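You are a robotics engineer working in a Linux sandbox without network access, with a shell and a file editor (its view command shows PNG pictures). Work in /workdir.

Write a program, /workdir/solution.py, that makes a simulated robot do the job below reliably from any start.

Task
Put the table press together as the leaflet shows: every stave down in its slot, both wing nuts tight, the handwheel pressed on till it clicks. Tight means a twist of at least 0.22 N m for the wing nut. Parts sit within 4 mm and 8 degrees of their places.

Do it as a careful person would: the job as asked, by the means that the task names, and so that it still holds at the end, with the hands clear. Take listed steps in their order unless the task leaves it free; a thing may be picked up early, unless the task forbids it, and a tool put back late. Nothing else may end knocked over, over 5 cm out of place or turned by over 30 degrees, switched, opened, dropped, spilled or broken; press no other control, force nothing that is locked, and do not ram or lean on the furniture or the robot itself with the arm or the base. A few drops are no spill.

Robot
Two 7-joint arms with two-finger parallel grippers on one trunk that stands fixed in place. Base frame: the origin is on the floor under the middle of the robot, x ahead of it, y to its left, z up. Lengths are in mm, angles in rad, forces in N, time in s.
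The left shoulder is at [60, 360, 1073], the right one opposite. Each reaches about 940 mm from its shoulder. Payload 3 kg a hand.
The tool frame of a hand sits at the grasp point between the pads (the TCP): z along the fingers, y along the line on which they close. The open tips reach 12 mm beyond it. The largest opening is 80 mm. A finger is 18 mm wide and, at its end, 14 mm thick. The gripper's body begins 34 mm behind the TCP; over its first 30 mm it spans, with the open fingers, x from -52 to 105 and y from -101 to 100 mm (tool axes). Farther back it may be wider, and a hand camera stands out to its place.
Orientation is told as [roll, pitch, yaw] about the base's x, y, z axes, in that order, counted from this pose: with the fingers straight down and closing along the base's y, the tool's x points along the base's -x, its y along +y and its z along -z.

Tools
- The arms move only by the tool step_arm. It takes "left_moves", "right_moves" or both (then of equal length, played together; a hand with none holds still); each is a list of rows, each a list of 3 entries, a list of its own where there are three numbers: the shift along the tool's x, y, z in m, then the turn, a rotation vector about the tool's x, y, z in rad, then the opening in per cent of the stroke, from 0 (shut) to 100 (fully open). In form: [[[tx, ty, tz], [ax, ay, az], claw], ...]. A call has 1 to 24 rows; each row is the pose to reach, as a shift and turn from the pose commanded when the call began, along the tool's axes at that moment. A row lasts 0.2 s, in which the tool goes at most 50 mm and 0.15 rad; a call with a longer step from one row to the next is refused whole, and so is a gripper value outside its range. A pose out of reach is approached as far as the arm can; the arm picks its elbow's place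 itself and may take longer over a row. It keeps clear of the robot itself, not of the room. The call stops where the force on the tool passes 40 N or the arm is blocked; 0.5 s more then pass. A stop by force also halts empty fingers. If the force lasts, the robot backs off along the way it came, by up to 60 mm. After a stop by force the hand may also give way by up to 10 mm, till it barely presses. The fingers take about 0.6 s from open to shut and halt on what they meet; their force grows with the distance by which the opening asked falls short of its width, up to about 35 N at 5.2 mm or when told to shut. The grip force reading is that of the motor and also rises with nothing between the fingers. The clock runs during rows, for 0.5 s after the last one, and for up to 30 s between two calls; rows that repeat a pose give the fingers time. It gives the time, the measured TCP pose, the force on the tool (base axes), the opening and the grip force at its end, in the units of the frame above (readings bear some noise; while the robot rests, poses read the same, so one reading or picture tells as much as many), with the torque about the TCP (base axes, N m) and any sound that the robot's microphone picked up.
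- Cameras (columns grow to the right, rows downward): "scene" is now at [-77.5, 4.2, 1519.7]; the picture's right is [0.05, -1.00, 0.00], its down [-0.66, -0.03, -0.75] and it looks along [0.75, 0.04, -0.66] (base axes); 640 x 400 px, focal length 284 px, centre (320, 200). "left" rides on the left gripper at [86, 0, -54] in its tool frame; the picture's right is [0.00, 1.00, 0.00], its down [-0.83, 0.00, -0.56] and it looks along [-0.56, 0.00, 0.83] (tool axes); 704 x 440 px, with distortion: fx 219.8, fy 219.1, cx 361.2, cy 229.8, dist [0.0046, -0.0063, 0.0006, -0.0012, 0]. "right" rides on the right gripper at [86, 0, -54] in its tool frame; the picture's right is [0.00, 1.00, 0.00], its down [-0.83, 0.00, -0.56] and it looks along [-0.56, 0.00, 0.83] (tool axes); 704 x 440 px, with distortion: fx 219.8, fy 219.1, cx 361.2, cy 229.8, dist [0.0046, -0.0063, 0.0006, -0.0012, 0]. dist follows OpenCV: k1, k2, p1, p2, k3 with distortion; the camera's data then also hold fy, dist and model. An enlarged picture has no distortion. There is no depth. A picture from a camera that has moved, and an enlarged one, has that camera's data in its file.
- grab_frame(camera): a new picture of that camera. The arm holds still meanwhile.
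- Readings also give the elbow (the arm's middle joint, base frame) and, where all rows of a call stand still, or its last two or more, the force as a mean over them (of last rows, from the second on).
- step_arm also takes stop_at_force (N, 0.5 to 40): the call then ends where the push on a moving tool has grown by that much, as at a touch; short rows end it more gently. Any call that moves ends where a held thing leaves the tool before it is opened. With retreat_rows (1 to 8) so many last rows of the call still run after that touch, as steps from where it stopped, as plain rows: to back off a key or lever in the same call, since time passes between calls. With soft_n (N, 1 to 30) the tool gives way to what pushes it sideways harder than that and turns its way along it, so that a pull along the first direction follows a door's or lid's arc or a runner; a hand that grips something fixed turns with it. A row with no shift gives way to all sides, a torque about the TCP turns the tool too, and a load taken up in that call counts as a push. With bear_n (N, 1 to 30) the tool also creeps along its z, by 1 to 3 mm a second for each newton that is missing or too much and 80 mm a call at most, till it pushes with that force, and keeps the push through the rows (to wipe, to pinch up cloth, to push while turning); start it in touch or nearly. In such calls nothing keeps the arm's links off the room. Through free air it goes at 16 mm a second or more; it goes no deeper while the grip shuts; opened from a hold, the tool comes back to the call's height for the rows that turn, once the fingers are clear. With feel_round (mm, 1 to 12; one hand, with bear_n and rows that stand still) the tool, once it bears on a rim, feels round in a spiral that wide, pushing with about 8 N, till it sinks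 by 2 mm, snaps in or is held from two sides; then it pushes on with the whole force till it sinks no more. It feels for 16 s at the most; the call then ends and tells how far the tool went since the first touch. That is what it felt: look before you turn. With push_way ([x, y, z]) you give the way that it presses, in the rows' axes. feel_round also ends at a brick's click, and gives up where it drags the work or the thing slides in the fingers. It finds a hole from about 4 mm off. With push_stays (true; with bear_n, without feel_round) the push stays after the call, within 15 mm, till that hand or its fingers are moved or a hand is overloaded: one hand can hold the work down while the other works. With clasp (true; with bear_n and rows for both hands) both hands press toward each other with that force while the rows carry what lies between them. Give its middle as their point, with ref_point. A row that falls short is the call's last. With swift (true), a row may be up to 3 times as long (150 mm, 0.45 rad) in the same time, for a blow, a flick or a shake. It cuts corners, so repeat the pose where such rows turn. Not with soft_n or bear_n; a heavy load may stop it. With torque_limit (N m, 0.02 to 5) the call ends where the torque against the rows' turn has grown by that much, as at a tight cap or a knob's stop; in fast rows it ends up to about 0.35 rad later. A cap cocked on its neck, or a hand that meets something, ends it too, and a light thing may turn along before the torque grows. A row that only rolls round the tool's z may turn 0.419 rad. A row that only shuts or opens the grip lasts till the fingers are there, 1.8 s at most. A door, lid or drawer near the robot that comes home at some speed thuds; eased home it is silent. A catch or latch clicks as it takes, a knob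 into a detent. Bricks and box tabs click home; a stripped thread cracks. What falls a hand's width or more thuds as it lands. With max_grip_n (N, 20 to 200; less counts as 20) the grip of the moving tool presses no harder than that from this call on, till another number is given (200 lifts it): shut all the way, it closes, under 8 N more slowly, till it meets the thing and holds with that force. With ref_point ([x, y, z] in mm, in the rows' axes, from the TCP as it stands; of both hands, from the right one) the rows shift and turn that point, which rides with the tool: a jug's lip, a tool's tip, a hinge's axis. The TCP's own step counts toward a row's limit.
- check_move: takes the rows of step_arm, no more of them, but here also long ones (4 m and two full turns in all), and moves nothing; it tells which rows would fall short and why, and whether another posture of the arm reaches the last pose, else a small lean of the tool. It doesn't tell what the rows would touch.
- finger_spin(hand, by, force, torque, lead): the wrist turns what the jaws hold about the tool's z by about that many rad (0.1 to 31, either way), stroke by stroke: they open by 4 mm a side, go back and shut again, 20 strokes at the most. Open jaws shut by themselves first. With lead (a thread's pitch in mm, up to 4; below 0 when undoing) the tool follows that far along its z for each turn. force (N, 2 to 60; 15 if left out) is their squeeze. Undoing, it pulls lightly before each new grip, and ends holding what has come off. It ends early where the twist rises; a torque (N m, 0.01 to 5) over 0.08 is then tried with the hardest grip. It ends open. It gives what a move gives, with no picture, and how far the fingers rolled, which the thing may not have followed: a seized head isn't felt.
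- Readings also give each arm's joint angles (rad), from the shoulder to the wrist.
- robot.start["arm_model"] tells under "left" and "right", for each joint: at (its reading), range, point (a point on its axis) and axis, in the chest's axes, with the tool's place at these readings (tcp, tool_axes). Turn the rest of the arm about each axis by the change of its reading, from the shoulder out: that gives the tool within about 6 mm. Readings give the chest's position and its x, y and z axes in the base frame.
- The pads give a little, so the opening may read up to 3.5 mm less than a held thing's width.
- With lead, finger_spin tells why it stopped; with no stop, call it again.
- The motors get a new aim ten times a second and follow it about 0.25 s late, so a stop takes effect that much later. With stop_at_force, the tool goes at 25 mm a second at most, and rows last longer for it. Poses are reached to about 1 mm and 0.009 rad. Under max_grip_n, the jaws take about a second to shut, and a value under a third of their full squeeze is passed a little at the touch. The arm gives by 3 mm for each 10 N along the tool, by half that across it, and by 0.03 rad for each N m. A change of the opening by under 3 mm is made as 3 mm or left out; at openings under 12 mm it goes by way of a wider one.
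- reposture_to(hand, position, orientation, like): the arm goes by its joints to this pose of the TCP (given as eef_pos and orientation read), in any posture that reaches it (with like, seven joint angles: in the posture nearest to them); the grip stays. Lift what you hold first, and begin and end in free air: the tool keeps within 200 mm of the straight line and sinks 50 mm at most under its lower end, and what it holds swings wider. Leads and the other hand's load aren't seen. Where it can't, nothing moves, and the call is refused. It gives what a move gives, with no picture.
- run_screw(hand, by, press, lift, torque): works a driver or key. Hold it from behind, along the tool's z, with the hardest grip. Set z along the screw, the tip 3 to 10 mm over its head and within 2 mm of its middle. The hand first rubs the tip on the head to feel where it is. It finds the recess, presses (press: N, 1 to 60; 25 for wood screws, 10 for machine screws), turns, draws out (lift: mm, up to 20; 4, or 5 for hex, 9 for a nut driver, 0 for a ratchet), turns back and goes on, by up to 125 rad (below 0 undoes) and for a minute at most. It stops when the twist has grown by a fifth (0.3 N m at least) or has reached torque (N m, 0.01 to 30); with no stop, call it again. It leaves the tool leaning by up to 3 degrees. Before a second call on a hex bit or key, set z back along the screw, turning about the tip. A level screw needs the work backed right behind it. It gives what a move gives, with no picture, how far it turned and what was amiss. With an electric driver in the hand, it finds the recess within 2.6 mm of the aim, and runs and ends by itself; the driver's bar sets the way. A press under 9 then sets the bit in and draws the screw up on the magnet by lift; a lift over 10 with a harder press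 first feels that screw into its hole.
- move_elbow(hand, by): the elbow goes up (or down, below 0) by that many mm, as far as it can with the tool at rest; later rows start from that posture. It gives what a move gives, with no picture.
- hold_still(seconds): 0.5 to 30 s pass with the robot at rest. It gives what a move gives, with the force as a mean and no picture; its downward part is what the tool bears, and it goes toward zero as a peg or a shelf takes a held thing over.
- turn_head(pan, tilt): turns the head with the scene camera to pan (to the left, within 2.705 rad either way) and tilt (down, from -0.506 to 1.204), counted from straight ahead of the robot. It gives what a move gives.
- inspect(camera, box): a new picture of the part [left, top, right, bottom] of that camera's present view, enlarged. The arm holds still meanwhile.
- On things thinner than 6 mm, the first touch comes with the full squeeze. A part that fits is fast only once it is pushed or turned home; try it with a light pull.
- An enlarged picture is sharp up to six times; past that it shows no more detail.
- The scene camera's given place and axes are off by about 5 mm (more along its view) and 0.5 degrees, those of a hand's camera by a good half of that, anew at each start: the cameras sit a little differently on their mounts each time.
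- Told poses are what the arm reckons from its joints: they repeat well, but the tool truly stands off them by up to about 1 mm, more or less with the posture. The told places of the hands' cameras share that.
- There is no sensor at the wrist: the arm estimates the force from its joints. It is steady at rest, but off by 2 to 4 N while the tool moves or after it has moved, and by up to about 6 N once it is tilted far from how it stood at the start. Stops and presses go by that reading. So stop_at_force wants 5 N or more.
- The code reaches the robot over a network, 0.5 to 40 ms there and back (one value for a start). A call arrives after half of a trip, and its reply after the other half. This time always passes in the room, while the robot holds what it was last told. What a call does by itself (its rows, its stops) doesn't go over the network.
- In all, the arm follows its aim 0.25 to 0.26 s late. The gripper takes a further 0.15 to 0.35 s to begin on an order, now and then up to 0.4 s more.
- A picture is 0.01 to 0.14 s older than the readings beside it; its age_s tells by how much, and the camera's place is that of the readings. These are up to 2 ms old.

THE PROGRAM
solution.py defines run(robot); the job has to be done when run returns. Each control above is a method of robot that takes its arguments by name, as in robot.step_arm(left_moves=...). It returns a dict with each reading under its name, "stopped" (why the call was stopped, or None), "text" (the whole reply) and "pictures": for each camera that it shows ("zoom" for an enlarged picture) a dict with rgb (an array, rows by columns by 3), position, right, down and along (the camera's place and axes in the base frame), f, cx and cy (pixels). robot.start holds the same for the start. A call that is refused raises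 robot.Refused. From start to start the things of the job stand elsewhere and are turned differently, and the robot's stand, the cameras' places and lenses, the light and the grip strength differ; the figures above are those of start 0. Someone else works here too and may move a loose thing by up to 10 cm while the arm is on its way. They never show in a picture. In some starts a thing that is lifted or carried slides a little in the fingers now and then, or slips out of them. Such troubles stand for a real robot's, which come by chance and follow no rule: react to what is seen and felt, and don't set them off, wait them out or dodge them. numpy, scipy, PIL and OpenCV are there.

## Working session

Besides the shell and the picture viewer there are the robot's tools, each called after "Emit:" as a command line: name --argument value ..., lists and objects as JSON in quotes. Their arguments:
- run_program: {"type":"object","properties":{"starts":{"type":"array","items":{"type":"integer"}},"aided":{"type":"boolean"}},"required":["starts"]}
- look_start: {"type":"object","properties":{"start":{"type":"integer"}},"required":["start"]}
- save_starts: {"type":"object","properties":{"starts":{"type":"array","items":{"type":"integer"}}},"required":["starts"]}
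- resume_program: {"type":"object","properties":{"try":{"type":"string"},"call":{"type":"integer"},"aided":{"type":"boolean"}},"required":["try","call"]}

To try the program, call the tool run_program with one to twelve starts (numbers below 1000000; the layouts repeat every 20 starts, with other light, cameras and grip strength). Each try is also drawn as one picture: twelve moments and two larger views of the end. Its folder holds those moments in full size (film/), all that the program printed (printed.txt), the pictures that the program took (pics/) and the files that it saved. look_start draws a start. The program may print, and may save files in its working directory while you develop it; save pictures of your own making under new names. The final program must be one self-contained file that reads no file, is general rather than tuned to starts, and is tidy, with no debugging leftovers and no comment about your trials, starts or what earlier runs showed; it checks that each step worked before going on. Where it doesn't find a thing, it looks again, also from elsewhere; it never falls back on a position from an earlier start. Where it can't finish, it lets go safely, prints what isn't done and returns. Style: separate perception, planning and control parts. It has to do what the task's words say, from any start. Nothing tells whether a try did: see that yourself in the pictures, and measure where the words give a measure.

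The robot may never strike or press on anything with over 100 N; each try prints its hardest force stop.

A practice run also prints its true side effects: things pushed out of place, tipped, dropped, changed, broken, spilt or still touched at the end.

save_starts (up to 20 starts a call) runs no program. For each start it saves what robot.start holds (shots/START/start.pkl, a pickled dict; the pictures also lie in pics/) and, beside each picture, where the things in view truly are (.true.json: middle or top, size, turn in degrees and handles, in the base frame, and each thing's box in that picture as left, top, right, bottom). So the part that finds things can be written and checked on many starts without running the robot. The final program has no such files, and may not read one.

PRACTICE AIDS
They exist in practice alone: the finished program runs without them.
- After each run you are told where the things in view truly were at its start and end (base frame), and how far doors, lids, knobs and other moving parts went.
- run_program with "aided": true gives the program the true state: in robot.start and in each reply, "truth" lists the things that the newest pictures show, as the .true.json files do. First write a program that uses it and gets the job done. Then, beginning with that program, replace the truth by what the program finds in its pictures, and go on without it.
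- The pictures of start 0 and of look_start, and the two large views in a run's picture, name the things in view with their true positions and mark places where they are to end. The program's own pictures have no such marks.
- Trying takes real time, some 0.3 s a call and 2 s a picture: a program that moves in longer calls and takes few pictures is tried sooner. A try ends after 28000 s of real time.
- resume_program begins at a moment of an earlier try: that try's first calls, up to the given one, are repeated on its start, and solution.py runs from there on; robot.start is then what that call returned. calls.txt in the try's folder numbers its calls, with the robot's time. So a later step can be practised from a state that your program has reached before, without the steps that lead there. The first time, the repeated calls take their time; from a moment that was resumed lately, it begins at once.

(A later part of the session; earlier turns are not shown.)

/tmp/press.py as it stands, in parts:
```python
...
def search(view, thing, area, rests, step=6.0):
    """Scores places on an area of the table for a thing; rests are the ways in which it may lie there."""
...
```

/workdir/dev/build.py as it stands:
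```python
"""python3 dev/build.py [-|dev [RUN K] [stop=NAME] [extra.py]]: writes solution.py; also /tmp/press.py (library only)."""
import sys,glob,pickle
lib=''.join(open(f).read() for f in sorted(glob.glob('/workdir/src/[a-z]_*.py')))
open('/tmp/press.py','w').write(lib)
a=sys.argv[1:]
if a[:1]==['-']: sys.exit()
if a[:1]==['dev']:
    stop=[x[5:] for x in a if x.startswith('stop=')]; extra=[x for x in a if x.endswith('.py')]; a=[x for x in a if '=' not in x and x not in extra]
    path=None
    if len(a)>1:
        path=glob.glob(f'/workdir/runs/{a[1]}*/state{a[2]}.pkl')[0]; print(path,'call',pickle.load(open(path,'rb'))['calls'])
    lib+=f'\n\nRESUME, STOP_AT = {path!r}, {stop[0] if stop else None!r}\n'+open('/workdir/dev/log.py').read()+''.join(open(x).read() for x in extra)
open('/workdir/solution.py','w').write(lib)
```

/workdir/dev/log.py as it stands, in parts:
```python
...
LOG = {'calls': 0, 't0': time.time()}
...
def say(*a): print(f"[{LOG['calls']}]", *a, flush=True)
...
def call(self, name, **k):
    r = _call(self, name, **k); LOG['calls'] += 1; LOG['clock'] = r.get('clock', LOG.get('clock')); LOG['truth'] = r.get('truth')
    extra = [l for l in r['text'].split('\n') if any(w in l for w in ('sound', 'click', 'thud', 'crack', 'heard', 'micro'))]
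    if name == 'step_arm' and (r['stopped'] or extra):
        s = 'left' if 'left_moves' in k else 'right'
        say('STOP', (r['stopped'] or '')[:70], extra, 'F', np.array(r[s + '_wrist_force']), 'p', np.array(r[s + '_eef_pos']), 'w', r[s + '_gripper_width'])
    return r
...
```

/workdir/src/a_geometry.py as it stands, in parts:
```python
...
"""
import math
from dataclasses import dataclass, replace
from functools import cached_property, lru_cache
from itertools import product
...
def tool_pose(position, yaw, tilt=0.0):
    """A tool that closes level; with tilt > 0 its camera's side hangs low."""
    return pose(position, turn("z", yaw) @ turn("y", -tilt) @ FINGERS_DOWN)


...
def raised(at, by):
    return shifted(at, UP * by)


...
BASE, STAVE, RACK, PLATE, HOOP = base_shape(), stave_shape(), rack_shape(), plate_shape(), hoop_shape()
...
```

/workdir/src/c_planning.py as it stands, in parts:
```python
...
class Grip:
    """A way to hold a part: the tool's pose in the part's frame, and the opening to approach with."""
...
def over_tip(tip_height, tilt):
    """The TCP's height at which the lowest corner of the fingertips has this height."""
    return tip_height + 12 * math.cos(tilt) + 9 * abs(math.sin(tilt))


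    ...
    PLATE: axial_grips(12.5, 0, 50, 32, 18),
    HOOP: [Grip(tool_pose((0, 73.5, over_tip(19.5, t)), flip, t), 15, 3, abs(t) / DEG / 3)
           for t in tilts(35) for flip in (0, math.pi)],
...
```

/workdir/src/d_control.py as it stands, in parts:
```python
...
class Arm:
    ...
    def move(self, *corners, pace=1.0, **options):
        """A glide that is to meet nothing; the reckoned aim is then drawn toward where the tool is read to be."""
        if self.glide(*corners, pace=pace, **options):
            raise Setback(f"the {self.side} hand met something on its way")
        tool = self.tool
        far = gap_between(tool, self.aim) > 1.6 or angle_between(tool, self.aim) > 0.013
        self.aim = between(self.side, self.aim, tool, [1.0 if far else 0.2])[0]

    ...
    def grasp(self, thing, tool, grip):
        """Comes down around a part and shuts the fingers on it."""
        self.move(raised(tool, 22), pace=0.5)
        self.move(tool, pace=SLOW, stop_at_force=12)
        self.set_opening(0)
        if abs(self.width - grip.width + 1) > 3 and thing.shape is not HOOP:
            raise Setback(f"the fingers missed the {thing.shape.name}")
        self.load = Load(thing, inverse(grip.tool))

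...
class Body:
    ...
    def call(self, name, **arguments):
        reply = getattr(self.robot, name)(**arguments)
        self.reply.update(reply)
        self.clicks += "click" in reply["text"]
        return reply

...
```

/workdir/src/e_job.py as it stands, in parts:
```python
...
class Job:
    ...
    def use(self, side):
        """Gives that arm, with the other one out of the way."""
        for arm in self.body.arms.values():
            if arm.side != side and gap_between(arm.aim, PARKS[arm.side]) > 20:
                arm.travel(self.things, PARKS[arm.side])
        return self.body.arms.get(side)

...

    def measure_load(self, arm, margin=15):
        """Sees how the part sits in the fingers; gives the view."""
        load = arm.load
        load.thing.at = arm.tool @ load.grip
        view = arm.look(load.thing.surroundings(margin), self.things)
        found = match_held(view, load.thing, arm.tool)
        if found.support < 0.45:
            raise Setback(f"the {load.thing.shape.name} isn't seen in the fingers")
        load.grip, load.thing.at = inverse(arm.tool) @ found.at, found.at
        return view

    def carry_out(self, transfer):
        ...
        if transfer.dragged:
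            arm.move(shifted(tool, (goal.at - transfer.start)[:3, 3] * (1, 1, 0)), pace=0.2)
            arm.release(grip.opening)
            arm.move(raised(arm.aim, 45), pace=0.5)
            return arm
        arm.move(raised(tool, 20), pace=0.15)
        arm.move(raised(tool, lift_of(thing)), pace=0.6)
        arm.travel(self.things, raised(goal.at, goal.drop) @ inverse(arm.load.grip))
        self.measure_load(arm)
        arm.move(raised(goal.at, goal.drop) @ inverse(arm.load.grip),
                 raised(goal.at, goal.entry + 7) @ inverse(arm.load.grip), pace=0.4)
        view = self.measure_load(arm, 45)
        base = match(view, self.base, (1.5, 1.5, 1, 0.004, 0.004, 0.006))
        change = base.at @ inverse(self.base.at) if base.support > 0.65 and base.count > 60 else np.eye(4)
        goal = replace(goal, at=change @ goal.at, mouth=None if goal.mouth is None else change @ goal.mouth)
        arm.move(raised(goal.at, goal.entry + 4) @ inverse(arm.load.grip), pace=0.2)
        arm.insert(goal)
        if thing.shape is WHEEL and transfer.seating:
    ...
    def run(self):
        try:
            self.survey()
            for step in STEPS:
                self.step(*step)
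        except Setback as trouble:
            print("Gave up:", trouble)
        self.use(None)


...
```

View /workdir/runs/025_start0/film.png

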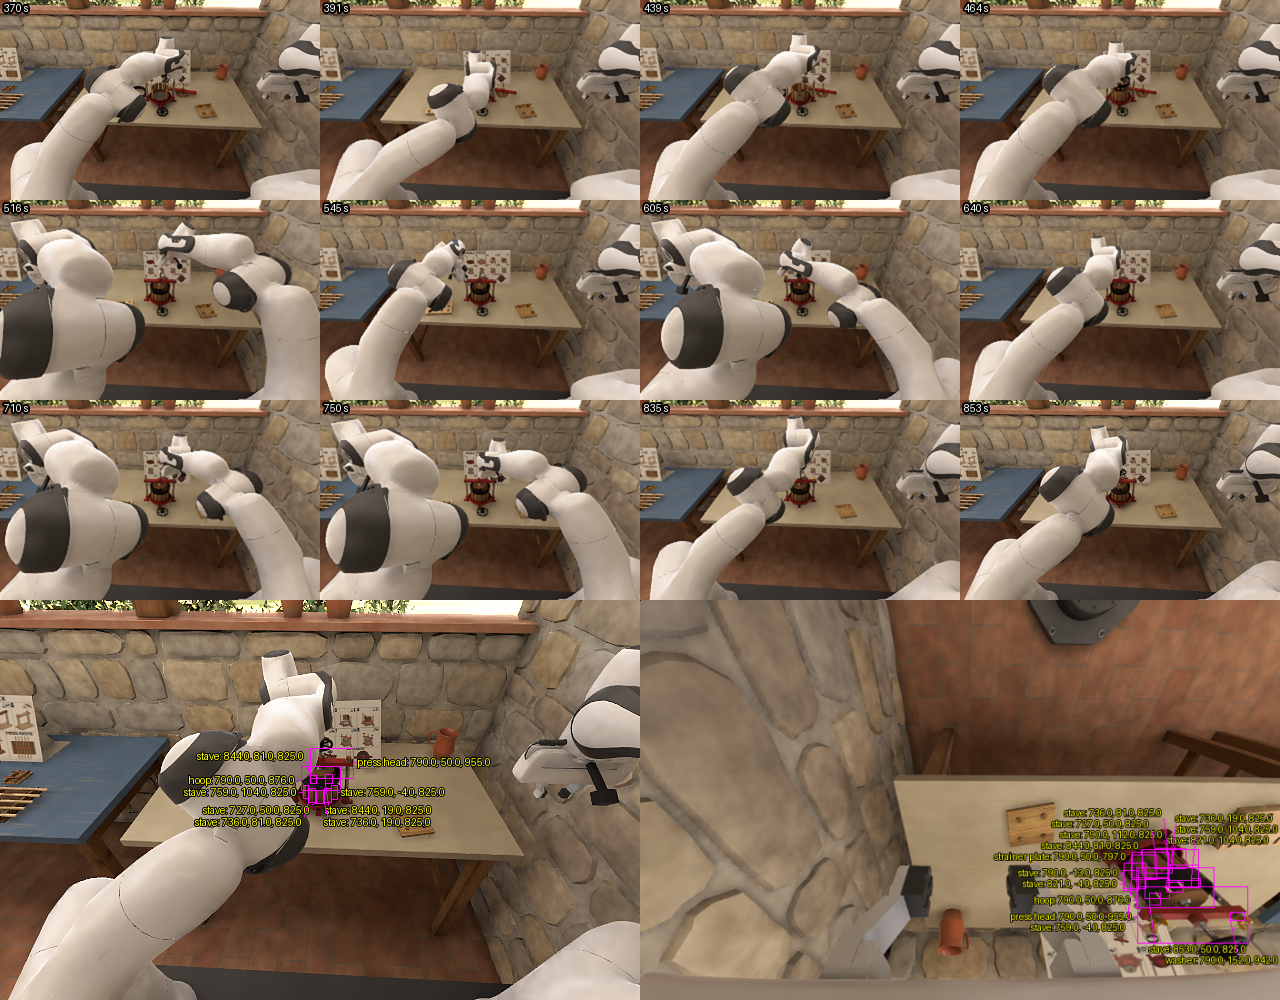

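```bash
cd /workdir && python3 - <<'E'
p='src/d_control.py'; s=open(p).read()
s=s.replace(" and thing.shape is not HOOP:",":")
s=s.replace('''self.clicks += "click" in reply["text"]''','''self.clicks += bool(re.search("heard.*(snap|click)", reply["text"]))''')
open(p,'w').write(s)
p='src/a_geometry.py'; s=open(p).read()
s=s.replace("import math\n","import math\nimport re\n")
open(p,'w').write(s)
p='src/c_planning.py'; s=open(p).read()
s=s.replace("Grip(tool_pose((0, 73.5, over_tip(19.5, t)), flip, t), 15, 3,","Grip(tool_pose((0, 72.5, over_tip(19.5, t)), flip, t), 17, 6.5,")
open(p,'w').write(s)
p='src/e_job.py'; s=open(p).read()
s=s.replace('''            print("Gave up:", trouble)
        self.use(None)''','''            print("Gave up:", trouble)
            return
        self.use(None)''')
s=s.replace('''        self.measure_load(arm)
        arm.move(raised(goal.at, goal.drop)''','''        self.measure_load(arm, 15, thing.shape is STAVE)
        arm.move(raised(goal.at, goal.drop)''')
s=s.replace("def measure_load(self, arm, margin=15):","def measure_load(self, arm, margin=15, dry=False):")
s=s.replace("        if found.support < 0.45:","        if dry:\n            return\n        if found.support < 0.45:")
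open(p,'w').write(s)
p='dev/log.py'; s=open(p).read()
s=s.replace("    if name == 'step_arm' and (r['stopped'] or extra):","    if extra and not LOG.get('keys'): LOG['keys'] = 1; say({k: v for k, v in r.items() if k not in ('truth', 'pictures', 'text') and 'left' not in k and 'right' not in k})\n    if name == 'step_arm' and (r['stopped'] or extra):")
open(p,'w').write(s)
E
python3 dev/build.py dev
```

```text
(no output)
```

Emit:
run_program --starts '[1,2,3,4,5,6]' --aided true

```text
start 1: the program ran to its end; ended at 195 s after 154 calls; force stops 0; side effects: torchietto stave is still touched; picture: runs/026_start1/film.png
truly, at the start (base frame, mm): strainer plate middle [909.0, 346.0, 754.0], turned -3.0 degrees; hoop middle [894.0, 192.0, 755.0], turned 88.0 degrees; press head middle [867.0, -139.0, 797.0], turned 84.0 degrees; stave middle [623.0, 410.0, 798.0], turned -82.0 degrees; stave middle [629.0, 364.0, 798.0], turned -82.0 degrees; stave middle [635.0, 319.0, 798.0], turned -82.0 degrees; stave middle [641.0, 273.0, 798.0], turned -82.0 degrees; stave middle [668.0, 416.0, 798.0], turned -82.0 degrees; stave middle [674.0, 370.0, 798.0], turned -82.0 degrees; stave middle [681.0, 325.0, 798.0], turned -82.0 degrees; stave middle [687.0, 279.0, 798.0], turned -82.0 degrees; stave middle [714.0, 422.0, 798.0], turned -82.0 degrees; stave middle [720.0, 377.0, 798.0], turned -82.0 degrees; stave middle [726.0, 331.0, 798.0], turned -82.0 degrees; stave middle [732.0, 285.0, 798.0], turned -82.0 degrees; washer middle [609.0, -238.0, 762.0], turned -85.0 degrees
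truly, at the end (base frame, mm): strainer plate middle [790.0, 50.0, 797.0], turned -3.0 degrees; hoop middle [894.0, 192.0, 755.0], turned 88.0 degrees; press head middle [867.0, -139.0, 797.0], turned 84.0 degrees; stave middle [623.0, 410.0, 798.0], turned -82.0 degrees; stave middle [629.0, 364.0, 798.0], turned -82.0 degrees; stave middle [826.0, 72.0, 838.0], turned -154.0 degrees; stave middle [852.0, 50.0, 825.0], turned 179.0 degrees; stave middle [668.0, 416.0, 798.0], turned -82.0 degrees; stave middle [674.0, 370.0, 798.0], turned -82.0 degrees; stave middle [681.0, 325.0, 798.0], turned -82.0 degrees; stave middle [687.0, 279.0, 798.0], turned -82.0 degrees; stave middle [714.0, 422.0, 798.0], turned -82.0 degrees; stave middle [720.0, 377.0, 798.0], turned -82.0 degrees; stave middle [726.0, 331.0, 798.0], turned -82.0 degrees; stave middle [732.0, 285.0, 798.0], turned -82.0 degrees; washer middle [609.0, -238.0, 762.0], turned -85.0 degrees
and): the force on the tool changed by as much [] F [-0.4 -1.6  0.6] p [807.9  64.7 879.5] w 8.5
[141]   sink True [-0.3  0.5  6.1]
[144] STOP stopped in row 6 (left hand): the force on the tool changed by as much [] F [-2.1 -1.2  1.2] p [809.   64.9 881.4] w 8.5
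[144]   sink True [0.9 0.  7.8]
[147] STOP stopped in row 5 (left hand): the force on the tool changed by as much [] F [-0.7 -2.7  1.7] p [807.4  65.1 880.2] w 8.5
[147]   sink True [-0.7 -0.2  6.6]
[150] STOP stopped in row 5 (left hand): the force on the tool changed by as much [] F [ 0.2 -2.   0.7] p [807.5  68.5 881.6] w 8.5
[150]   sink True [-0.7  1.7  7.6]
[153] STOP stopped in row 6 (left hand): the force on the tool changed by as much [] F [-1.1  0.6  1. ] p [808.1  64.5 880.8] w 8.5
[153]   sink True [-0.8 -1.1  6.7]
[154] SETBACK the stave doesn't go in
Gave up: the stave doesn't go in
[154] end clock=194.8 real=247
................................................................................................................................................................................................................................................................................................................................................................................................................................................................................................................................................................................................................................................................................................................................................................................................................................................................................................................................................................................................................................................................................................................................................................................................................................................................................................................................................................................................................................................................................................................................................................................................................................................................

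start 2: the program ran to its end; ended at 388 s after 298 calls; force stops 0; side effects: torchietto stave is still touched; picture: runs/026_start2/film.png
truly, at the start (base frame, mm): strainer plate middle [768.0, 515.0, 754.0], turned 134.0 degrees; hoop middle [893.0, 301.0, 755.0], turned -143.0 degrees; press head middle [846.0, -248.0, 797.0], turned -93.0 degrees; stave middle [602.0, 388.0, 798.0], turned -92.0 degrees; stave middle [601.0, 342.0, 798.0], turned -92.0 degrees; stave middle [600.0, 296.0, 798.0], turned -92.0 degrees; stave middle [599.0, 250.0, 798.0], turned -92.0 degrees; stave middle [648.0, 387.0, 798.0], turned -92.0 degrees; stave middle [647.0, 341.0, 798.0], turned -92.0 degrees; stave middle [646.0, 295.0, 798.0], turned -92.0 degrees; stave middle [645.0, 249.0, 798.0], turned -92.0 degrees; stave middle [694.0, 385.0, 798.0], turned -92.0 degrees; stave middle [693.0, 339.0, 798.0], turned -92.0 degrees; stave middle [692.0, 293.0, 798.0], turned -92.0 degrees; stave middle [691.0, 247.0, 798.0], turned -92.0 degrees; washer middle [621.0, -192.0, 762.0], turned -86.0 degrees
truly, at the end (base frame, mm): strainer plate middle [791.0, 50.0, 797.0], turned 105.0 degrees; hoop middle [893.0, 301.0, 755.0], turned -143.0 degrees; press head middle [846.0, -248.0, 797.0], turned -93.0 degrees; stave middle [821.0, 104.0, 825.0], turned -120.0 degrees; stave middle [844.0, 19.0, 825.0], turned 150.0 degrees; stave middle [844.0, 81.0, 825.0], turned -150.0 degrees; stave middle [852.0, 50.0, 825.0], turned 179.0 degrees; stave middle [759.0, 104.0, 825.0], turned 120.0 degrees; stave middle [790.0, 112.0, 825.0], turned -90.0 degrees; stave middle [790.0, -13.0, 825.0], turned -90.0 degrees; stave middle [821.0, -4.0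, 825.0], turned -60.0 degrees; stave middle [694.0, 385.0, 798.0], turned -92.0 degrees; stave middle [693.0, 339.0, 798.0], turned -92.0 degrees; stave middle [692.0, 293.0, 798.0], turned -92.0 degrees; stave middle [757.0, -5.0, 845.0], turned -120.0 degrees; washer middle [621.0, -192.0, 762.0], turned -86.0 degrees
and): the force on the tool changed by as much [] F [-0.2  0.4  1.1] p [756.4  -2.4 887.9] w 8.1
[285]   sink True [-0.9  1.2 18.2]
[288] STOP stopped in row 6 (left hand): the force on the tool changed by as much [] F [-0.4  0.2  2.2] p [758.6  -3.7 887.8] w 8.1
[288]   sink True [ 1.3 -0.1 18.1]
[291] STOP stopped in row 7 (left hand): the force on the tool changed by as much [] F [ 0.1  1.  -0.1] p [755.7  -4.  888. ] w 8.1
[291]   sink True [-1.6 -0.4 18.3]
[294] STOP stopped in row 5 (left hand): the force on the tool changed by as much [] F [0.6 0.4 2.6] p [756.9  -1.2 888.2] w 8.1
[294]   sink True [-0.4  2.4 18.5]
[297] STOP stopped in row 6 (left hand): the force on the tool changed by as much [] F [-0.4  0.1  2.5] p [757.4  -5.9 888.4] w 8.1
[297]   sink True [ 0.1 -2.3 18.7]
[298] SETBACK the stave doesn't go in
Gave up: the stave doesn't go in
[298] end clock=388.2 real=450
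................................................................................................................................................................................................................................................................................................................................................................................................................................................................................................................................................................................................................................................................................................................................................................................................................................................................................................................................................................................................................................................................................................................................................................................................................................................................................................................................................................................................................................................................................................................................................................................................................................................................

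start 3: the program ran to its end; ended at 151 s after 114 calls; force stops 0; side effects: torchietto stave is still touched; picture: runs/026_start3/film.png
truly, at the start (base frame, mm): strainer plate middle [715.0, 432.0, 754.0], turned 108.0 degrees; hoop middle [889.0, 295.0, 755.0], turned 176.0 degrees; press head middle [865.0, -224.0, 797.0], turned 106.0 degrees; stave middle [618.0, 287.0, 798.0], turned -79.0 degrees; stave middle [627.0, 242.0, 798.0], turned -79.0 degrees; stave middle [636.0, 196.0, 798.0], turned -79.0 degrees; stave middle [645.0, 151.0, 798.0], turned -79.0 degrees; stave middle [663.0, 296.0, 798.0], turned -79.0 degrees; stave middle [672.0, 250.0, 798.0], turned -79.0 degrees; stave middle [681.0, 205.0, 798.0], turned -79.0 degrees; stave middle [690.0, 160.0, 798.0], turned -79.0 degrees; stave middle [709.0, 305.0, 798.0], turned -79.0 degrees; stave middle [718.0, 259.0, 798.0], turned -79.0 degrees; stave middle [726.0, 214.0, 798.0], turned -79.0 degrees; stave middle [735.0, 169.0, 798.0], turned -79.0 degrees; washer middle [601.0, -359.0, 762.0], turned -83.0 degrees
truly, at the end (base frame, mm): strainer plate middle [790.0, 0.0, 797.0], turned 78.0 degrees; hoop middle [889.0, 295.0, 755.0], turned 176.0 degrees; press head middle [865.0, -224.0, 797.0], turned 106.0 degrees; stave middle [618.0, 287.0, 798.0], turned -79.0 degrees; stave middle [627.0, 242.0, 798.0], turned -79.0 degrees; stave middle [636.0, 196.0, 798.0], turned -79.0 degrees; stave middle [843.0, -4.0, 843.0], turned -1.0 degrees; stave middle [663.0, 296.0, 798.0], turned -79.0 degrees; stave middle [672.0, 250.0, 798.0], turned -79.0 degrees; stave middle [681.0, 205.0, 798.0], turned -79.0 degrees; stave middle [690.0, 160.0,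 798.0], turned -79.0 degrees; stave middle [709.0, 305.0, 798.0], turned -79.0 degrees; stave middle [718.0, 259.0, 798.0], turned -79.0 degrees; stave middle [726.0, 214.0, 798.0], turned -79.0 degrees; stave middle [735.0, 169.0, 798.0], turned -79.0 degrees; washer middle [601.0, -359.0, 762.0], turned -83.0 degrees
6 (right hand): the force on the tool changed by as muc [] F [3.  0.4 1.4] p [833.2  -5.7 883.8] w 8.5
[101]   sink True [-0.5  1.4  6.4]
[104] STOP stopped in row 5 (right hand): the force on the tool changed by as muc [] F [3.  1.1 0. ] p [835.7  -6.1 885.5] w 8.5
[104]   sink True [1.7 0.9 8. ]
[107] STOP stopped in row 6 (right hand): the force on the tool changed by as muc [] F [ 5.1 -0.2  1.3] p [834.6  -7.  883.8] w 8.5
[107]   sink True [-0.7 -0.2  6. ]
[110] STOP stopped in row 6 (right hand): the force on the tool changed by as muc [] F [ 3.7 -0.1  0.5] p [835.1  -5.  884.4] w 8.5
[110]   sink True [-0.9  2.1  6.5]
[113] STOP stopped in row 6 (right hand): the force on the tool changed by as muc [] F [3.9 1.  0.3] p [835.6  -9.6 883.7] w 8.5
[113]   sink True [-0.6 -2.5  5.8]
[114] SETBACK the stave doesn't go in
Gave up: the stave doesn't go in
[114] end clock=150.7 real=187
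................................................................................................................................................................................................................................................................................................................................................................................................................................................................................................................................................................................................................................................................................................................................................................................................................................................................................................................................................................................................................................................................................................................................................................................................................................................................................................................................................................................................................................................................................................................................................................................................................................................................

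start 4: the program ran to its end; ended at 362 s after 280 calls; force stops 0; side effects: none; picture: runs/026_start4/film.png
truly, at the start (base frame, mm): strainer plate middle [896.0, 489.0, 754.0], turned 119.0 degrees; hoop middle [891.0, 282.0, 755.0], turned -15.0 degrees; press head middle [925.0, -336.0, 797.0], turned -84.0 degrees; stave middle [604.0, 478.0, 798.0], turned -86.0 degrees; stave middle [607.0, 432.0, 798.0], turned -86.0 degrees; stave middle [610.0, 386.0, 798.0], turned -86.0 degrees; stave middle [613.0, 340.0, 798.0], turned -86.0 degrees; stave middle [650.0, 481.0, 798.0], turned -86.0 degrees; stave middle [653.0, 435.0, 798.0], turned -86.0 degrees; stave middle [656.0, 389.0, 798.0], turned -86.0 degrees; stave middle [659.0, 343.0, 798.0], turned -86.0 degrees; stave middle [696.0, 484.0, 798.0], turned -86.0 degrees; stave middle [699.0, 438.0, 798.0], turned -86.0 degrees; stave middle [702.0, 392.0, 798.0], turned -86.0 degrees; stave middle [705.0, 346.0, 798.0], turned -86.0 degrees; washer middle [717.0, -289.0, 762.0], turned -70.0 degrees
truly, at the end (base frame, mm): strainer plate middle [790.0, 101.0, 797.0], turned 59.0 degrees; hoop middle [891.0, 282.0, 755.0], turned -15.0 degrees; press head middle [925.0, -336.0, 797.0], turned -84.0 degrees; stave middle [821.0, 154.0, 825.0], turned -120.0 degrees; stave middle [844.0, 69.0, 825.0], turned 150.0 degrees; stave middle [844.0, 132.0, 825.0], turned -150.0 degrees; stave middle [853.0, 100.0, 825.0], turned 180.0 degrees; stave middle [650.0, 481.0, 798.0], turned -86.0 degrees; stave middle [790.0, 162.0, 825.0], turned -90.0 degrees; stave middle [790.0, 37.0, 825.0], turned -90.0 degrees; stave middle [821.0, 46.0, 825.0], turned -60.0 degrees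; stave middle [696.0, 484.0, 798.0], turned -86.0 degrees; stave middle [699.0, 438.0, 798.0], turned -86.0 degrees; stave middle [702.0, 392.0, 798.0], turned -86.0 degrees; stave middle [705.0, 346.0, 798.0], turned -86.0 degrees; washer middle [717.0, -289.0, 762.0], turned -70.0 degrees
0.6  0.9] p [787.3 162.  890.3] w 8.4
[263]   sink True [-1.2 -1.1 18.6]
[266] STOP stopped in row 5 (left hand): the force on the tool changed by as much [] F [-0.2  0.6  1.4] p [789.9 162.7 890.5] w 8.4
[266]   sink True [ 0.6 -0.5 18.8]
[269] STOP stopped in row 5 (left hand): the force on the tool changed by as much [] F [ 0.  -0.6  0.9] p [788.9 164.3 890.3] w 8.4
[269]   sink True [-0.5  1.1 18.6]
[272] STOP stopped in row 6 (left hand): the force on the tool changed by as much [] F [-0.4 -0.3  1. ] p [791.7 163.4 890.3] w 8.4
[272]   sink True [ 2.9  0.2 18.6]
[275] STOP stopped in row 14 (left hand): the force on the tool changed by as muc [] F [1.5 0.4 2.1] p [787.3 163.2 872.6] w 8.4
[275]   sink True [-3.8  0.1  0.9]
[280]   see stave d[ 0.2  0.  -3.2]r[-0.1  0.2  0.3] s=0.89 n=46
[280] SETBACK the stave isn't down
Gave up: the stave isn't down
[280] end clock=362.4 real=424
........................................................................................................................................................................................................................................................................................................................................................................................................................................................................................................................................................................................................................................................................................................................................................................................................................................................................................................................................................................................................................................................................................................................................................................................................................................................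........................................................................................................................................................................................................................................................................................................................................................................................................

start 5: the program ran to its end; ended at 60 s after 36 calls; force stops 0; side effects: none; picture: runs/026_start5/film.png
truly, at the start (base frame, mm): strainer plate middle [846.0, 456.0, 754.0], turned 51.0 degrees; hoop middle [923.0, 247.0, 755.0], turned -99.0 degrees; press head middle [930.0, -233.0, 797.0], turned -68.0 degrees; stave middle [692.0, 259.0, 798.0], turned -106.0 degrees; stave middle [679.0, 214.0, 798.0], turned -106.0 degrees; stave middle [667.0, 170.0, 798.0], turned -106.0 degrees; stave middle [654.0, 126.0, 798.0], turned -106.0 degrees; stave middle [736.0, 246.0, 798.0], turned -106.0 degrees; stave middle [724.0, 202.0, 798.0], turned -106.0 degrees; stave middle [711.0, 158.0, 798.0], turned -106.0 degrees; stave middle [699.0, 113.0, 798.0], turned -106.0 degrees; stave middle [780.0, 234.0, 798.0], turned -106.0 degrees; stave middle [768.0, 189.0, 798.0], turned -106.0 degrees; stave middle [755.0, 145.0, 798.0], turned -106.0 degrees; stave middle [743.0, 101.0, 798.0], turned -106.0 degrees; washer middle [717.0, -226.0, 762.0], turned -127.0 degrees
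truly, at the end (base frame, mm): strainer plate middle [846.0, 456.0, 754.0], turned 51.0 degrees; hoop middle [923.0, 247.0, 755.0], turned -99.0 degrees; press head middle [930.0, -233.0, 797.0], turned -68.0 degrees; stave middle [692.0, 259.0, 798.0], turned -106.0 degrees; stave middle [679.0, 214.0, 798.0], turned -106.0 degrees; stave middle [667.0, 170.0, 798.0], turned -106.0 degrees; stave middle [654.0, 126.0, 798.0], turned -106.0 degrees; stave middle [736.0, 246.0, 798.0], turned -106.0 degrees; stave middle [724.0, 202.0, 798.0], turned -106.0 degrees; stave middle [711.0, 158.0, 798.0], turned -106.0 degrees; stave middle [699.0, 113.0, 798.0], turned -106.0 degrees; stave middle [780.0, 234.0, 798.0], turned -106.0 degrees; stave middle [768.0, 189.0, 798.0], turned -106.0 degrees; stave middle [755.0, 145.0, 798.0], turned -106.0 degrees; stave middle [743.0, 101.0, 798.0], turned -106.0 degrees; washer middle [717.0, -226.0, 762.0], turned -127.0 degrees
  0. -0.] s=0.83 n=418
[19]   see handwheel d[-0.6  0.9 -0.1]r[ 0.  -0.  -2.2] s=0.88 n=141
[20]   see press head d[-1.1  2.5 -0.3]r[ 0.1 -0.   0.1] s=0.96 n=161
[31]   see base d[ 0.3  0.7 -0.1]r[ 0.1 -0.2 -0.2] s=0.97 n=398
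[31] calib [840.8   0.1 739.1]r[ 0. -0. -0.] [-0.4 -0.1  1.3]r[ 0.1 -0.1 -0.1]
[31]   see base d[-0.  -0.   0.1]r[-0. -0.  0.] s=0.97 n=400
[31]   see base d[ 0.1 -0.  -0.2]r[0. 0. 0.] s=0.94 n=424
[31]   see base d[-0.  0. -0.]r[ 0.  0. -0.] s=0.97 n=391
[34]   see rack d[ 0.2 -0.7 -0.4]r[ 0.  -0.   0.3] s=0.71 n=645
[35]   see hoop d[ 1.9  1.  -0.5]r[ 0.   0.1 -0. ] s=0.87 n=135
[36]   see strainer plate d[ 4.2  3.6 -0.2]r[-0.  0. -0.] s=0.98 n=100
[36] === 0 the strainer plate clock=58.7 real=117
[36] plan None 19s
[36] SETBACK no arm can bring the strainer plate to its place
Gave up: no arm can bring the strainer plate to its place
[36] end clock=58.7 real=136
................................................................................................................................................................................................................................................................................................................................................................................................................................................................................................................................................................................................................................................................................................................................................................................................................................................................................................................................................................................................................................................................................................................................................................................................................................................................................................................................................................................................................................................................................................................................................................................................................................................................

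start 6: the program ran to its end; ended at 60 s after 36 calls; force stops 0; side effects: none; picture: runs/026_start6/film.png
truly, at the start (base frame, mm): strainer plate middle [919.0, 292.0, 754.0], turned -11.0 degrees; hoop middle [874.0, 55.0, 755.0], turned 180.0 degrees; press head middle [883.0, -358.0, 797.0], turned 94.0 degrees; stave middle [604.0, 111.0, 798.0], turned -71.0 degrees; stave middle [619.0, 68.0, 798.0], turned -71.0 degrees; stave middle [634.0, 24.0, 798.0], turned -71.0 degrees; stave middle [648.0, -20.0, 798.0], turned -71.0 degrees; stave middle [648.0, 126.0, 798.0], turned -71.0 degrees; stave middle [663.0, 82.0, 798.0], turned -71.0 degrees; stave middle [677.0, 39.0, 798.0], turned -71.0 degrees; stave middle [692.0, -5.0, 798.0], turned -71.0 degrees; stave middle [692.0, 141.0, 798.0], turned -71.0 degrees; stave middle [706.0, 97.0, 798.0], turned -71.0 degrees; stave middle [721.0, 53.0, 798.0], turned -71.0 degrees; stave middle [736.0, 10.0, 798.0], turned -71.0 degrees; washer middle [677.0, -417.0, 762.0], turned -103.0 degrees
truly, at the end (base frame, mm): strainer plate middle [919.0, 292.0, 754.0], turned -11.0 degrees; hoop middle [874.0, 55.0, 755.0], turned 180.0 degrees; press head middle [883.0, -358.0, 797.0], turned 94.0 degrees; stave middle [604.0, 111.0, 798.0], turned -71.0 degrees; stave middle [619.0, 68.0, 798.0], turned -71.0 degrees; stave middle [634.0, 24.0, 798.0], turned -71.0 degrees; stave middle [648.0, -20.0, 798.0], turned -71.0 degrees; stave middle [648.0, 126.0, 798.0], turned -71.0 degrees; stave middle [663.0, 82.0, 798.0], turned -71.0 degrees; stave middle [677.0, 39.0, 798.0], turned -71.0 degrees; stave middle [692.0, -5.0, 798.0], turned -71.0 degrees; stave middle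 [692.0, 141.0, 798.0], turned -71.0 degrees; stave middle [706.0, 97.0, 798.0], turned -71.0 degrees; stave middle [721.0, 53.0, 798.0], turned -71.0 degrees; stave middle [736.0, 10.0, 798.0], turned -71.0 degrees; washer middle [677.0, -417.0, 762.0], turned -103.0 degrees
]r[0.  0.  0.2] s=0.86 n=430
[19]   see handwheel d[ 3.9 -2.4 -0.2]r[ 0.  -0.  -0.8] s=0.95 n=144
[20]   see press head d[-0.1  1.5 -0.4]r[0. 0. 0.] s=0.97 n=157
[31]   see base d[ 1.5 -4.4  3. ]r[-0.3 -0.1  0.1] s=0.98 n=394
[31] calib [ 790.5 -101.1  742.8]r[-0.1 -0.   0.1] [ 2.4 -1.  -1.3]r[0.1 0.2 0.2]
[31]   see base d[ 0. -0. -0.]r[-0. -0. -0.] s=0.99 n=394
[31]   see base d[-0.   0.   0.1]r[ 0. -0.  0.] s=0.96 n=427
[31]   see base d[ 0. -0. -0.]r[-0. -0. -0.] s=0.98 n=388
[34]   see rack d[ 5.5 -6.3 -0.2]r[0.  0.  0.3] s=0.79 n=667
[35]   see hoop d[ 0.4 -4.3 -0.5]r[0.  0.1 0. ] s=0.88 n=137
[36]   see strainer plate d[ 1.6 -7.4 -0.2]r[-0.   0.1  0. ] s=0.90 n=100
[36] === 0 the strainer plate clock=58.9 real=124
[36] plan None 15s
[36] SETBACK no arm can bring the strainer plate to its place
Gave up: no arm can bring the strainer plate to its place
[36] end clock=58.9 real=139
........................................................................................................................................................................................................................................................................................................................................................................................................................................................................................................................................................................................................................................................................................................................................................................................................................................................................................................................................................................................................................................................................................................................................................................................................................................................................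........................................................................................................................................................................................................................................................................................................................................................................................
```

```bash
cd /workdir; for d in runs/026*; do echo $d; grep -c . $d/printed.txt; grep -E "SETBACK|Gave up|Error|end clock" $d/printed.txt; grep === $d/printed.txt | tail -1; done
```

```text
runs/026_start1
86
[154] SETBACK the stave doesn't go in
Gave up: the stave doesn't go in
[154] end clock=194.8 real=247
[100] === 2 the stave at 30 degrees clock=129.1 real=176
runs/026_start2
146
[298] SETBACK the stave doesn't go in
Gave up: the stave doesn't go in
[298] end clock=388.2 real=450
[244] === 9 the stave at -120 degrees clock=326.3 real=397
runs/026_start3
70
[114] SETBACK the stave doesn't go in
Gave up: the stave doesn't go in
[114] end clock=150.7 real=187
[58] === 1 the stave at 0 degrees clock=81.1 real=118
runs/026_start4
138
[280] SETBACK the stave isn't down
Gave up: the stave isn't down
[280] end clock=362.4 real=424
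[228] === 7 the stave at 90 degrees clock=298.6 real=366
runs/026_start5
30
[36] SETBACK no arm can bring the strainer plate to its place
Gave up: no arm can bring the strainer plate to its place
[36] end clock=58.7 real=136
[36] === 0 the strainer plate clock=58.7 real=117
runs/026_start6
30
[36] SETBACK no arm can bring the strainer plate to its place
Gave up: no arm can bring the strainer plate to its place
[36] end clock=58.9 real=139
[36] === 0 the strainer plate clock=58.9 real=124
```

```bash
cd /workdir && for s in 1 3; do echo "--- $s"; grep -v -E "STOP|^\.\.\." runs/026_start$s/printed.txt | sed -n '27,200p' | cut -c1-200 | head -40; done
```

```text
--- 1
[39]   see strainer plate d[ 2.1  0.6 -0.6]r[ 0.  0. -0.] s=0.88 n=100
[43]   shut w= 17.4 F [-1.2 -1.2  1.2]
[48]   held strainer plate d[-0.4  0.1 -0.2]r[-0.1 -0.  -0. ] s=0.98 n=74 TRUE-est [-1.9 -0.5 -2.4] {'yaw': -3.0, 'tilt': 0, 'foot_top_z': [781.0, 809.0]}
[50]   held strainer plate d[ 0.6 -0.1  0.3]r[-0. -0. -0.] s=0.86 n=73 TRUE-est [-2.  -0.6 -2.8] {'yaw': -3.0, 'tilt': 0, 'foot_top_z': [748.0, 776.0]}
[50]   see base d[0.  0.2 0. ]r[-0. -0.  0.] s=0.86 n=141
[53]   sink False [-0.6  2.1 -0.7]
[55] plan left strainer plate at [629.8 147.3] tilt 5 lean 0 cost 6 0s
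[58]   see strainer plate d[-0.4 -0.2 -0.4]r[ 0.  0. -0.] s=0.97 n=100
[62]   shut w= 17.4 F [-0.2  0.3  0.8]
[67]   held strainer plate d[ 0.3  0.5 -0.6]r[-0.1  0.1 -0. ] s=0.95 n=71 TRUE-est [-0.9 -1.3 -2.3] {'yaw': -3.0, 'tilt': 0, 'foot_top_z': [842.0, 871.0]}
[69]   held strainer plate d[0.2 0.1 0.3]r[ 0. -0.  0.] s=0.93 n=70 TRUE-est [-1.2 -1.3 -2.6] {'yaw': -3.0, 'tilt': 0, 'foot_top_z': [801.0, 829.0]}
[69]   see base d[0.5 0.2 0.1]r[ 0.  0. -0.] s=0.97 n=208
[72]   sink False [-0.3  0.2  0.2]
[77]   see strainer plate d[-0.3  0.5 -0.1]r[-0.  0. -0.] s=0.98 n=100
[77] === 1 the stave at 0 degrees clock=100.5 real=147
[77] plan left stave at [640.6 273.7] tilt 10 lean 12 cost 23 2s
[80]   see rack d[ 0.5  0.1 -1.1]r[-0.   0.  -0.1] s=0.78 n=628
[84]   shut w= 8.6 F [ 0.  -0.7  0.8]
[89]   held stave d[ 2.4  1.5 -0.4]r[ 0.6 -0.3  0.1] s=0.88 n=41 TRUE-est [-2.   0.   1.7] {'yaw': -180.0, 'tilt': 12, 'foot_top_z': [889.0, 989.0]}
[91]   held stave d[ 1.9  1.5 -0.1]r[ 0.7 -0.3  0.1] s=0.84 n=42 TRUE-est [-1.9 -0.3  1.6] {'yaw': 180.0, 'tilt': 12, 'foot_top_z': [802.0, 902.0]}
[91]   see base d[1.  0.2 0.2]r[-0.  0.  0.] s=0.95 n=291
[94]   sink False [ 0.9 -0.5 -1. ]
[100]   see stave d[ 0.4 -1.2 -1.2]r[ 0.1 -0.6 -0.9] s=1.00 n=49
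[100] === 2 the stave at 30 degrees clock=129.1 real=176
[100] plan left stave at [634.8 319.4] tilt 5 lean 27 cost 31 4s
[103]   see rack d[-0.5  0.2 -0.7]r[-0.   0.1  0. ] s=0.82 n=515
[107]   shut w= 8.6 F [ 0.2 -0.7  0.3]
[112]   held stave d[-5.7  0.3 -1.4]r[ 0.1  3.9 -0. ] s=0.70 n=40 TRUE-est [  7.   -1.6 -14.5] {'yaw': -151.0, 'tilt': 26, 'foot_top_z': [871.0, 965.0]}
[114]   held stave d[-8.6  2.   0.2]r[ 0.9  5.  -0.1] s=0.75 n=41 TRUE-est [  7.1  -1.6 -14.5] {'yaw': -150.0, 'tilt': 28, 'foot_top_z': [792.0, 884.0]}
[114]   see base d[0.8 1.1 0.3]r[-0.   0.   0.1] s=0.95 n=257
[117]   sink True [ 1.7 -2.7  7.8]
[120]   sink True [ 1.5 -2.1  7.6]
[123]   sink True [-0.7 -0.3  7.3]
[126]   sink True [-1.1  0.3  7.3]
[129]   sink True [-0.8 -0.1  5.5]
[132]   sink True [0.7 0.8 7.9]
[135]   sink True [-0.5 -0.2  5.8]
[138]   sink True [-0.8 -0.4  5.4]
[141]   sink True [-0.3  0.5  6.1]
[144]   sink True [0.9 0.  7.8]
--- 3
[39]   see strainer plate d[ 0.3  0.4 -0. ]r[-0.  0.  0.] s=0.96 n=100
[43]   shut w= 17.3 F [-1.2 -2.   1.2]
[48]   held strainer plate d[0.6 0.9 0.6]r[ 0.1 -0.2  0. ] s=0.88 n=74 TRUE-est [-1.1  0.3 -3.1] {'yaw': 78.0, 'tilt': 0, 'foot_top_z': [844.0, 873.0]}
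[50]   held strainer plate d[ 0.1 -0.1 -0.5]r[-0.1  0.  -0. ] s=0.86 n=74 TRUE-est [-1.4 -0.1 -3. ] {'yaw': 78.0, 'tilt': 0, 'foot_top_z': [800.0, 828.0]}
[50]   see base d[0.4 0.  0.2]r[-0.  0. -0.] s=0.98 n=199
[53]   sink False [-0.5  0.   0.6]
[58]   see strainer plate d[-0.3  0.3  1. ]r[-0.  -0.1  0. ] s=0.98 n=100
[58] === 1 the stave at 0 degrees clock=81.1 real=118
[58] plan right stave at [645.  151.7] tilt 20 lean 12 cost 29 3s
[63]   see rack d[0.6 0.4 0.9]r[-0.  -0.   0.2] s=0.83 n=622
[67]   shut w= 8.5 F [3.1 0.7 0.1]
[72]   held stave d[ 0.3 -1.6  0.8]r[-0.6 -0.2 -0.2] s=0.90 n=41 TRUE-est [-0.6 -1.7 -0.6] {'yaw': -1.0, 'tilt': 12, 'foot_top_z': [887.0, 986.0]}
[74]   held stave d[-7.2 -1.   2.9]r[-0.5  8.  -0.2] s=0.78 n=39 TRUE-est [-0.5 -1.1 -2.2] {'yaw': 0.0, 'tilt': 12, 'foot_top_z': [799.0, 899.0]}
[74]   see base d[-0.6  1.4  1.2]r[-0.  0. -0.] s=0.53 n=298
[77]   sink True [ 0.4 -0.5  6.4]
[80]   sink True [1.  0.5 6.6]
[83]   sink True [-0.7 -0.6  6.4]
[86]   sink True [-0.5  0.6  6.6]
[89]   sink True [-0.2 -0.2  6.7]
[92]   sink True [1.1 0.6 6.8]
[95]   sink True [-0.6  0.   6.4]
[98]   sink True [ 0.5 -2.2  6.2]
[101]   sink True [-0.5  1.4  6.4]
[104]   sink True [1.7 0.9 8. ]
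[107]   sink True [-0.7 -0.2  6. ]
[110]   sink True [-0.9  2.1  6.5]
[113]   sink True [-0.6 -2.5  5.8]
[114] SETBACK the stave doesn't go in
Gave up: the stave doesn't go in
[114] end clock=150.7 real=187
```

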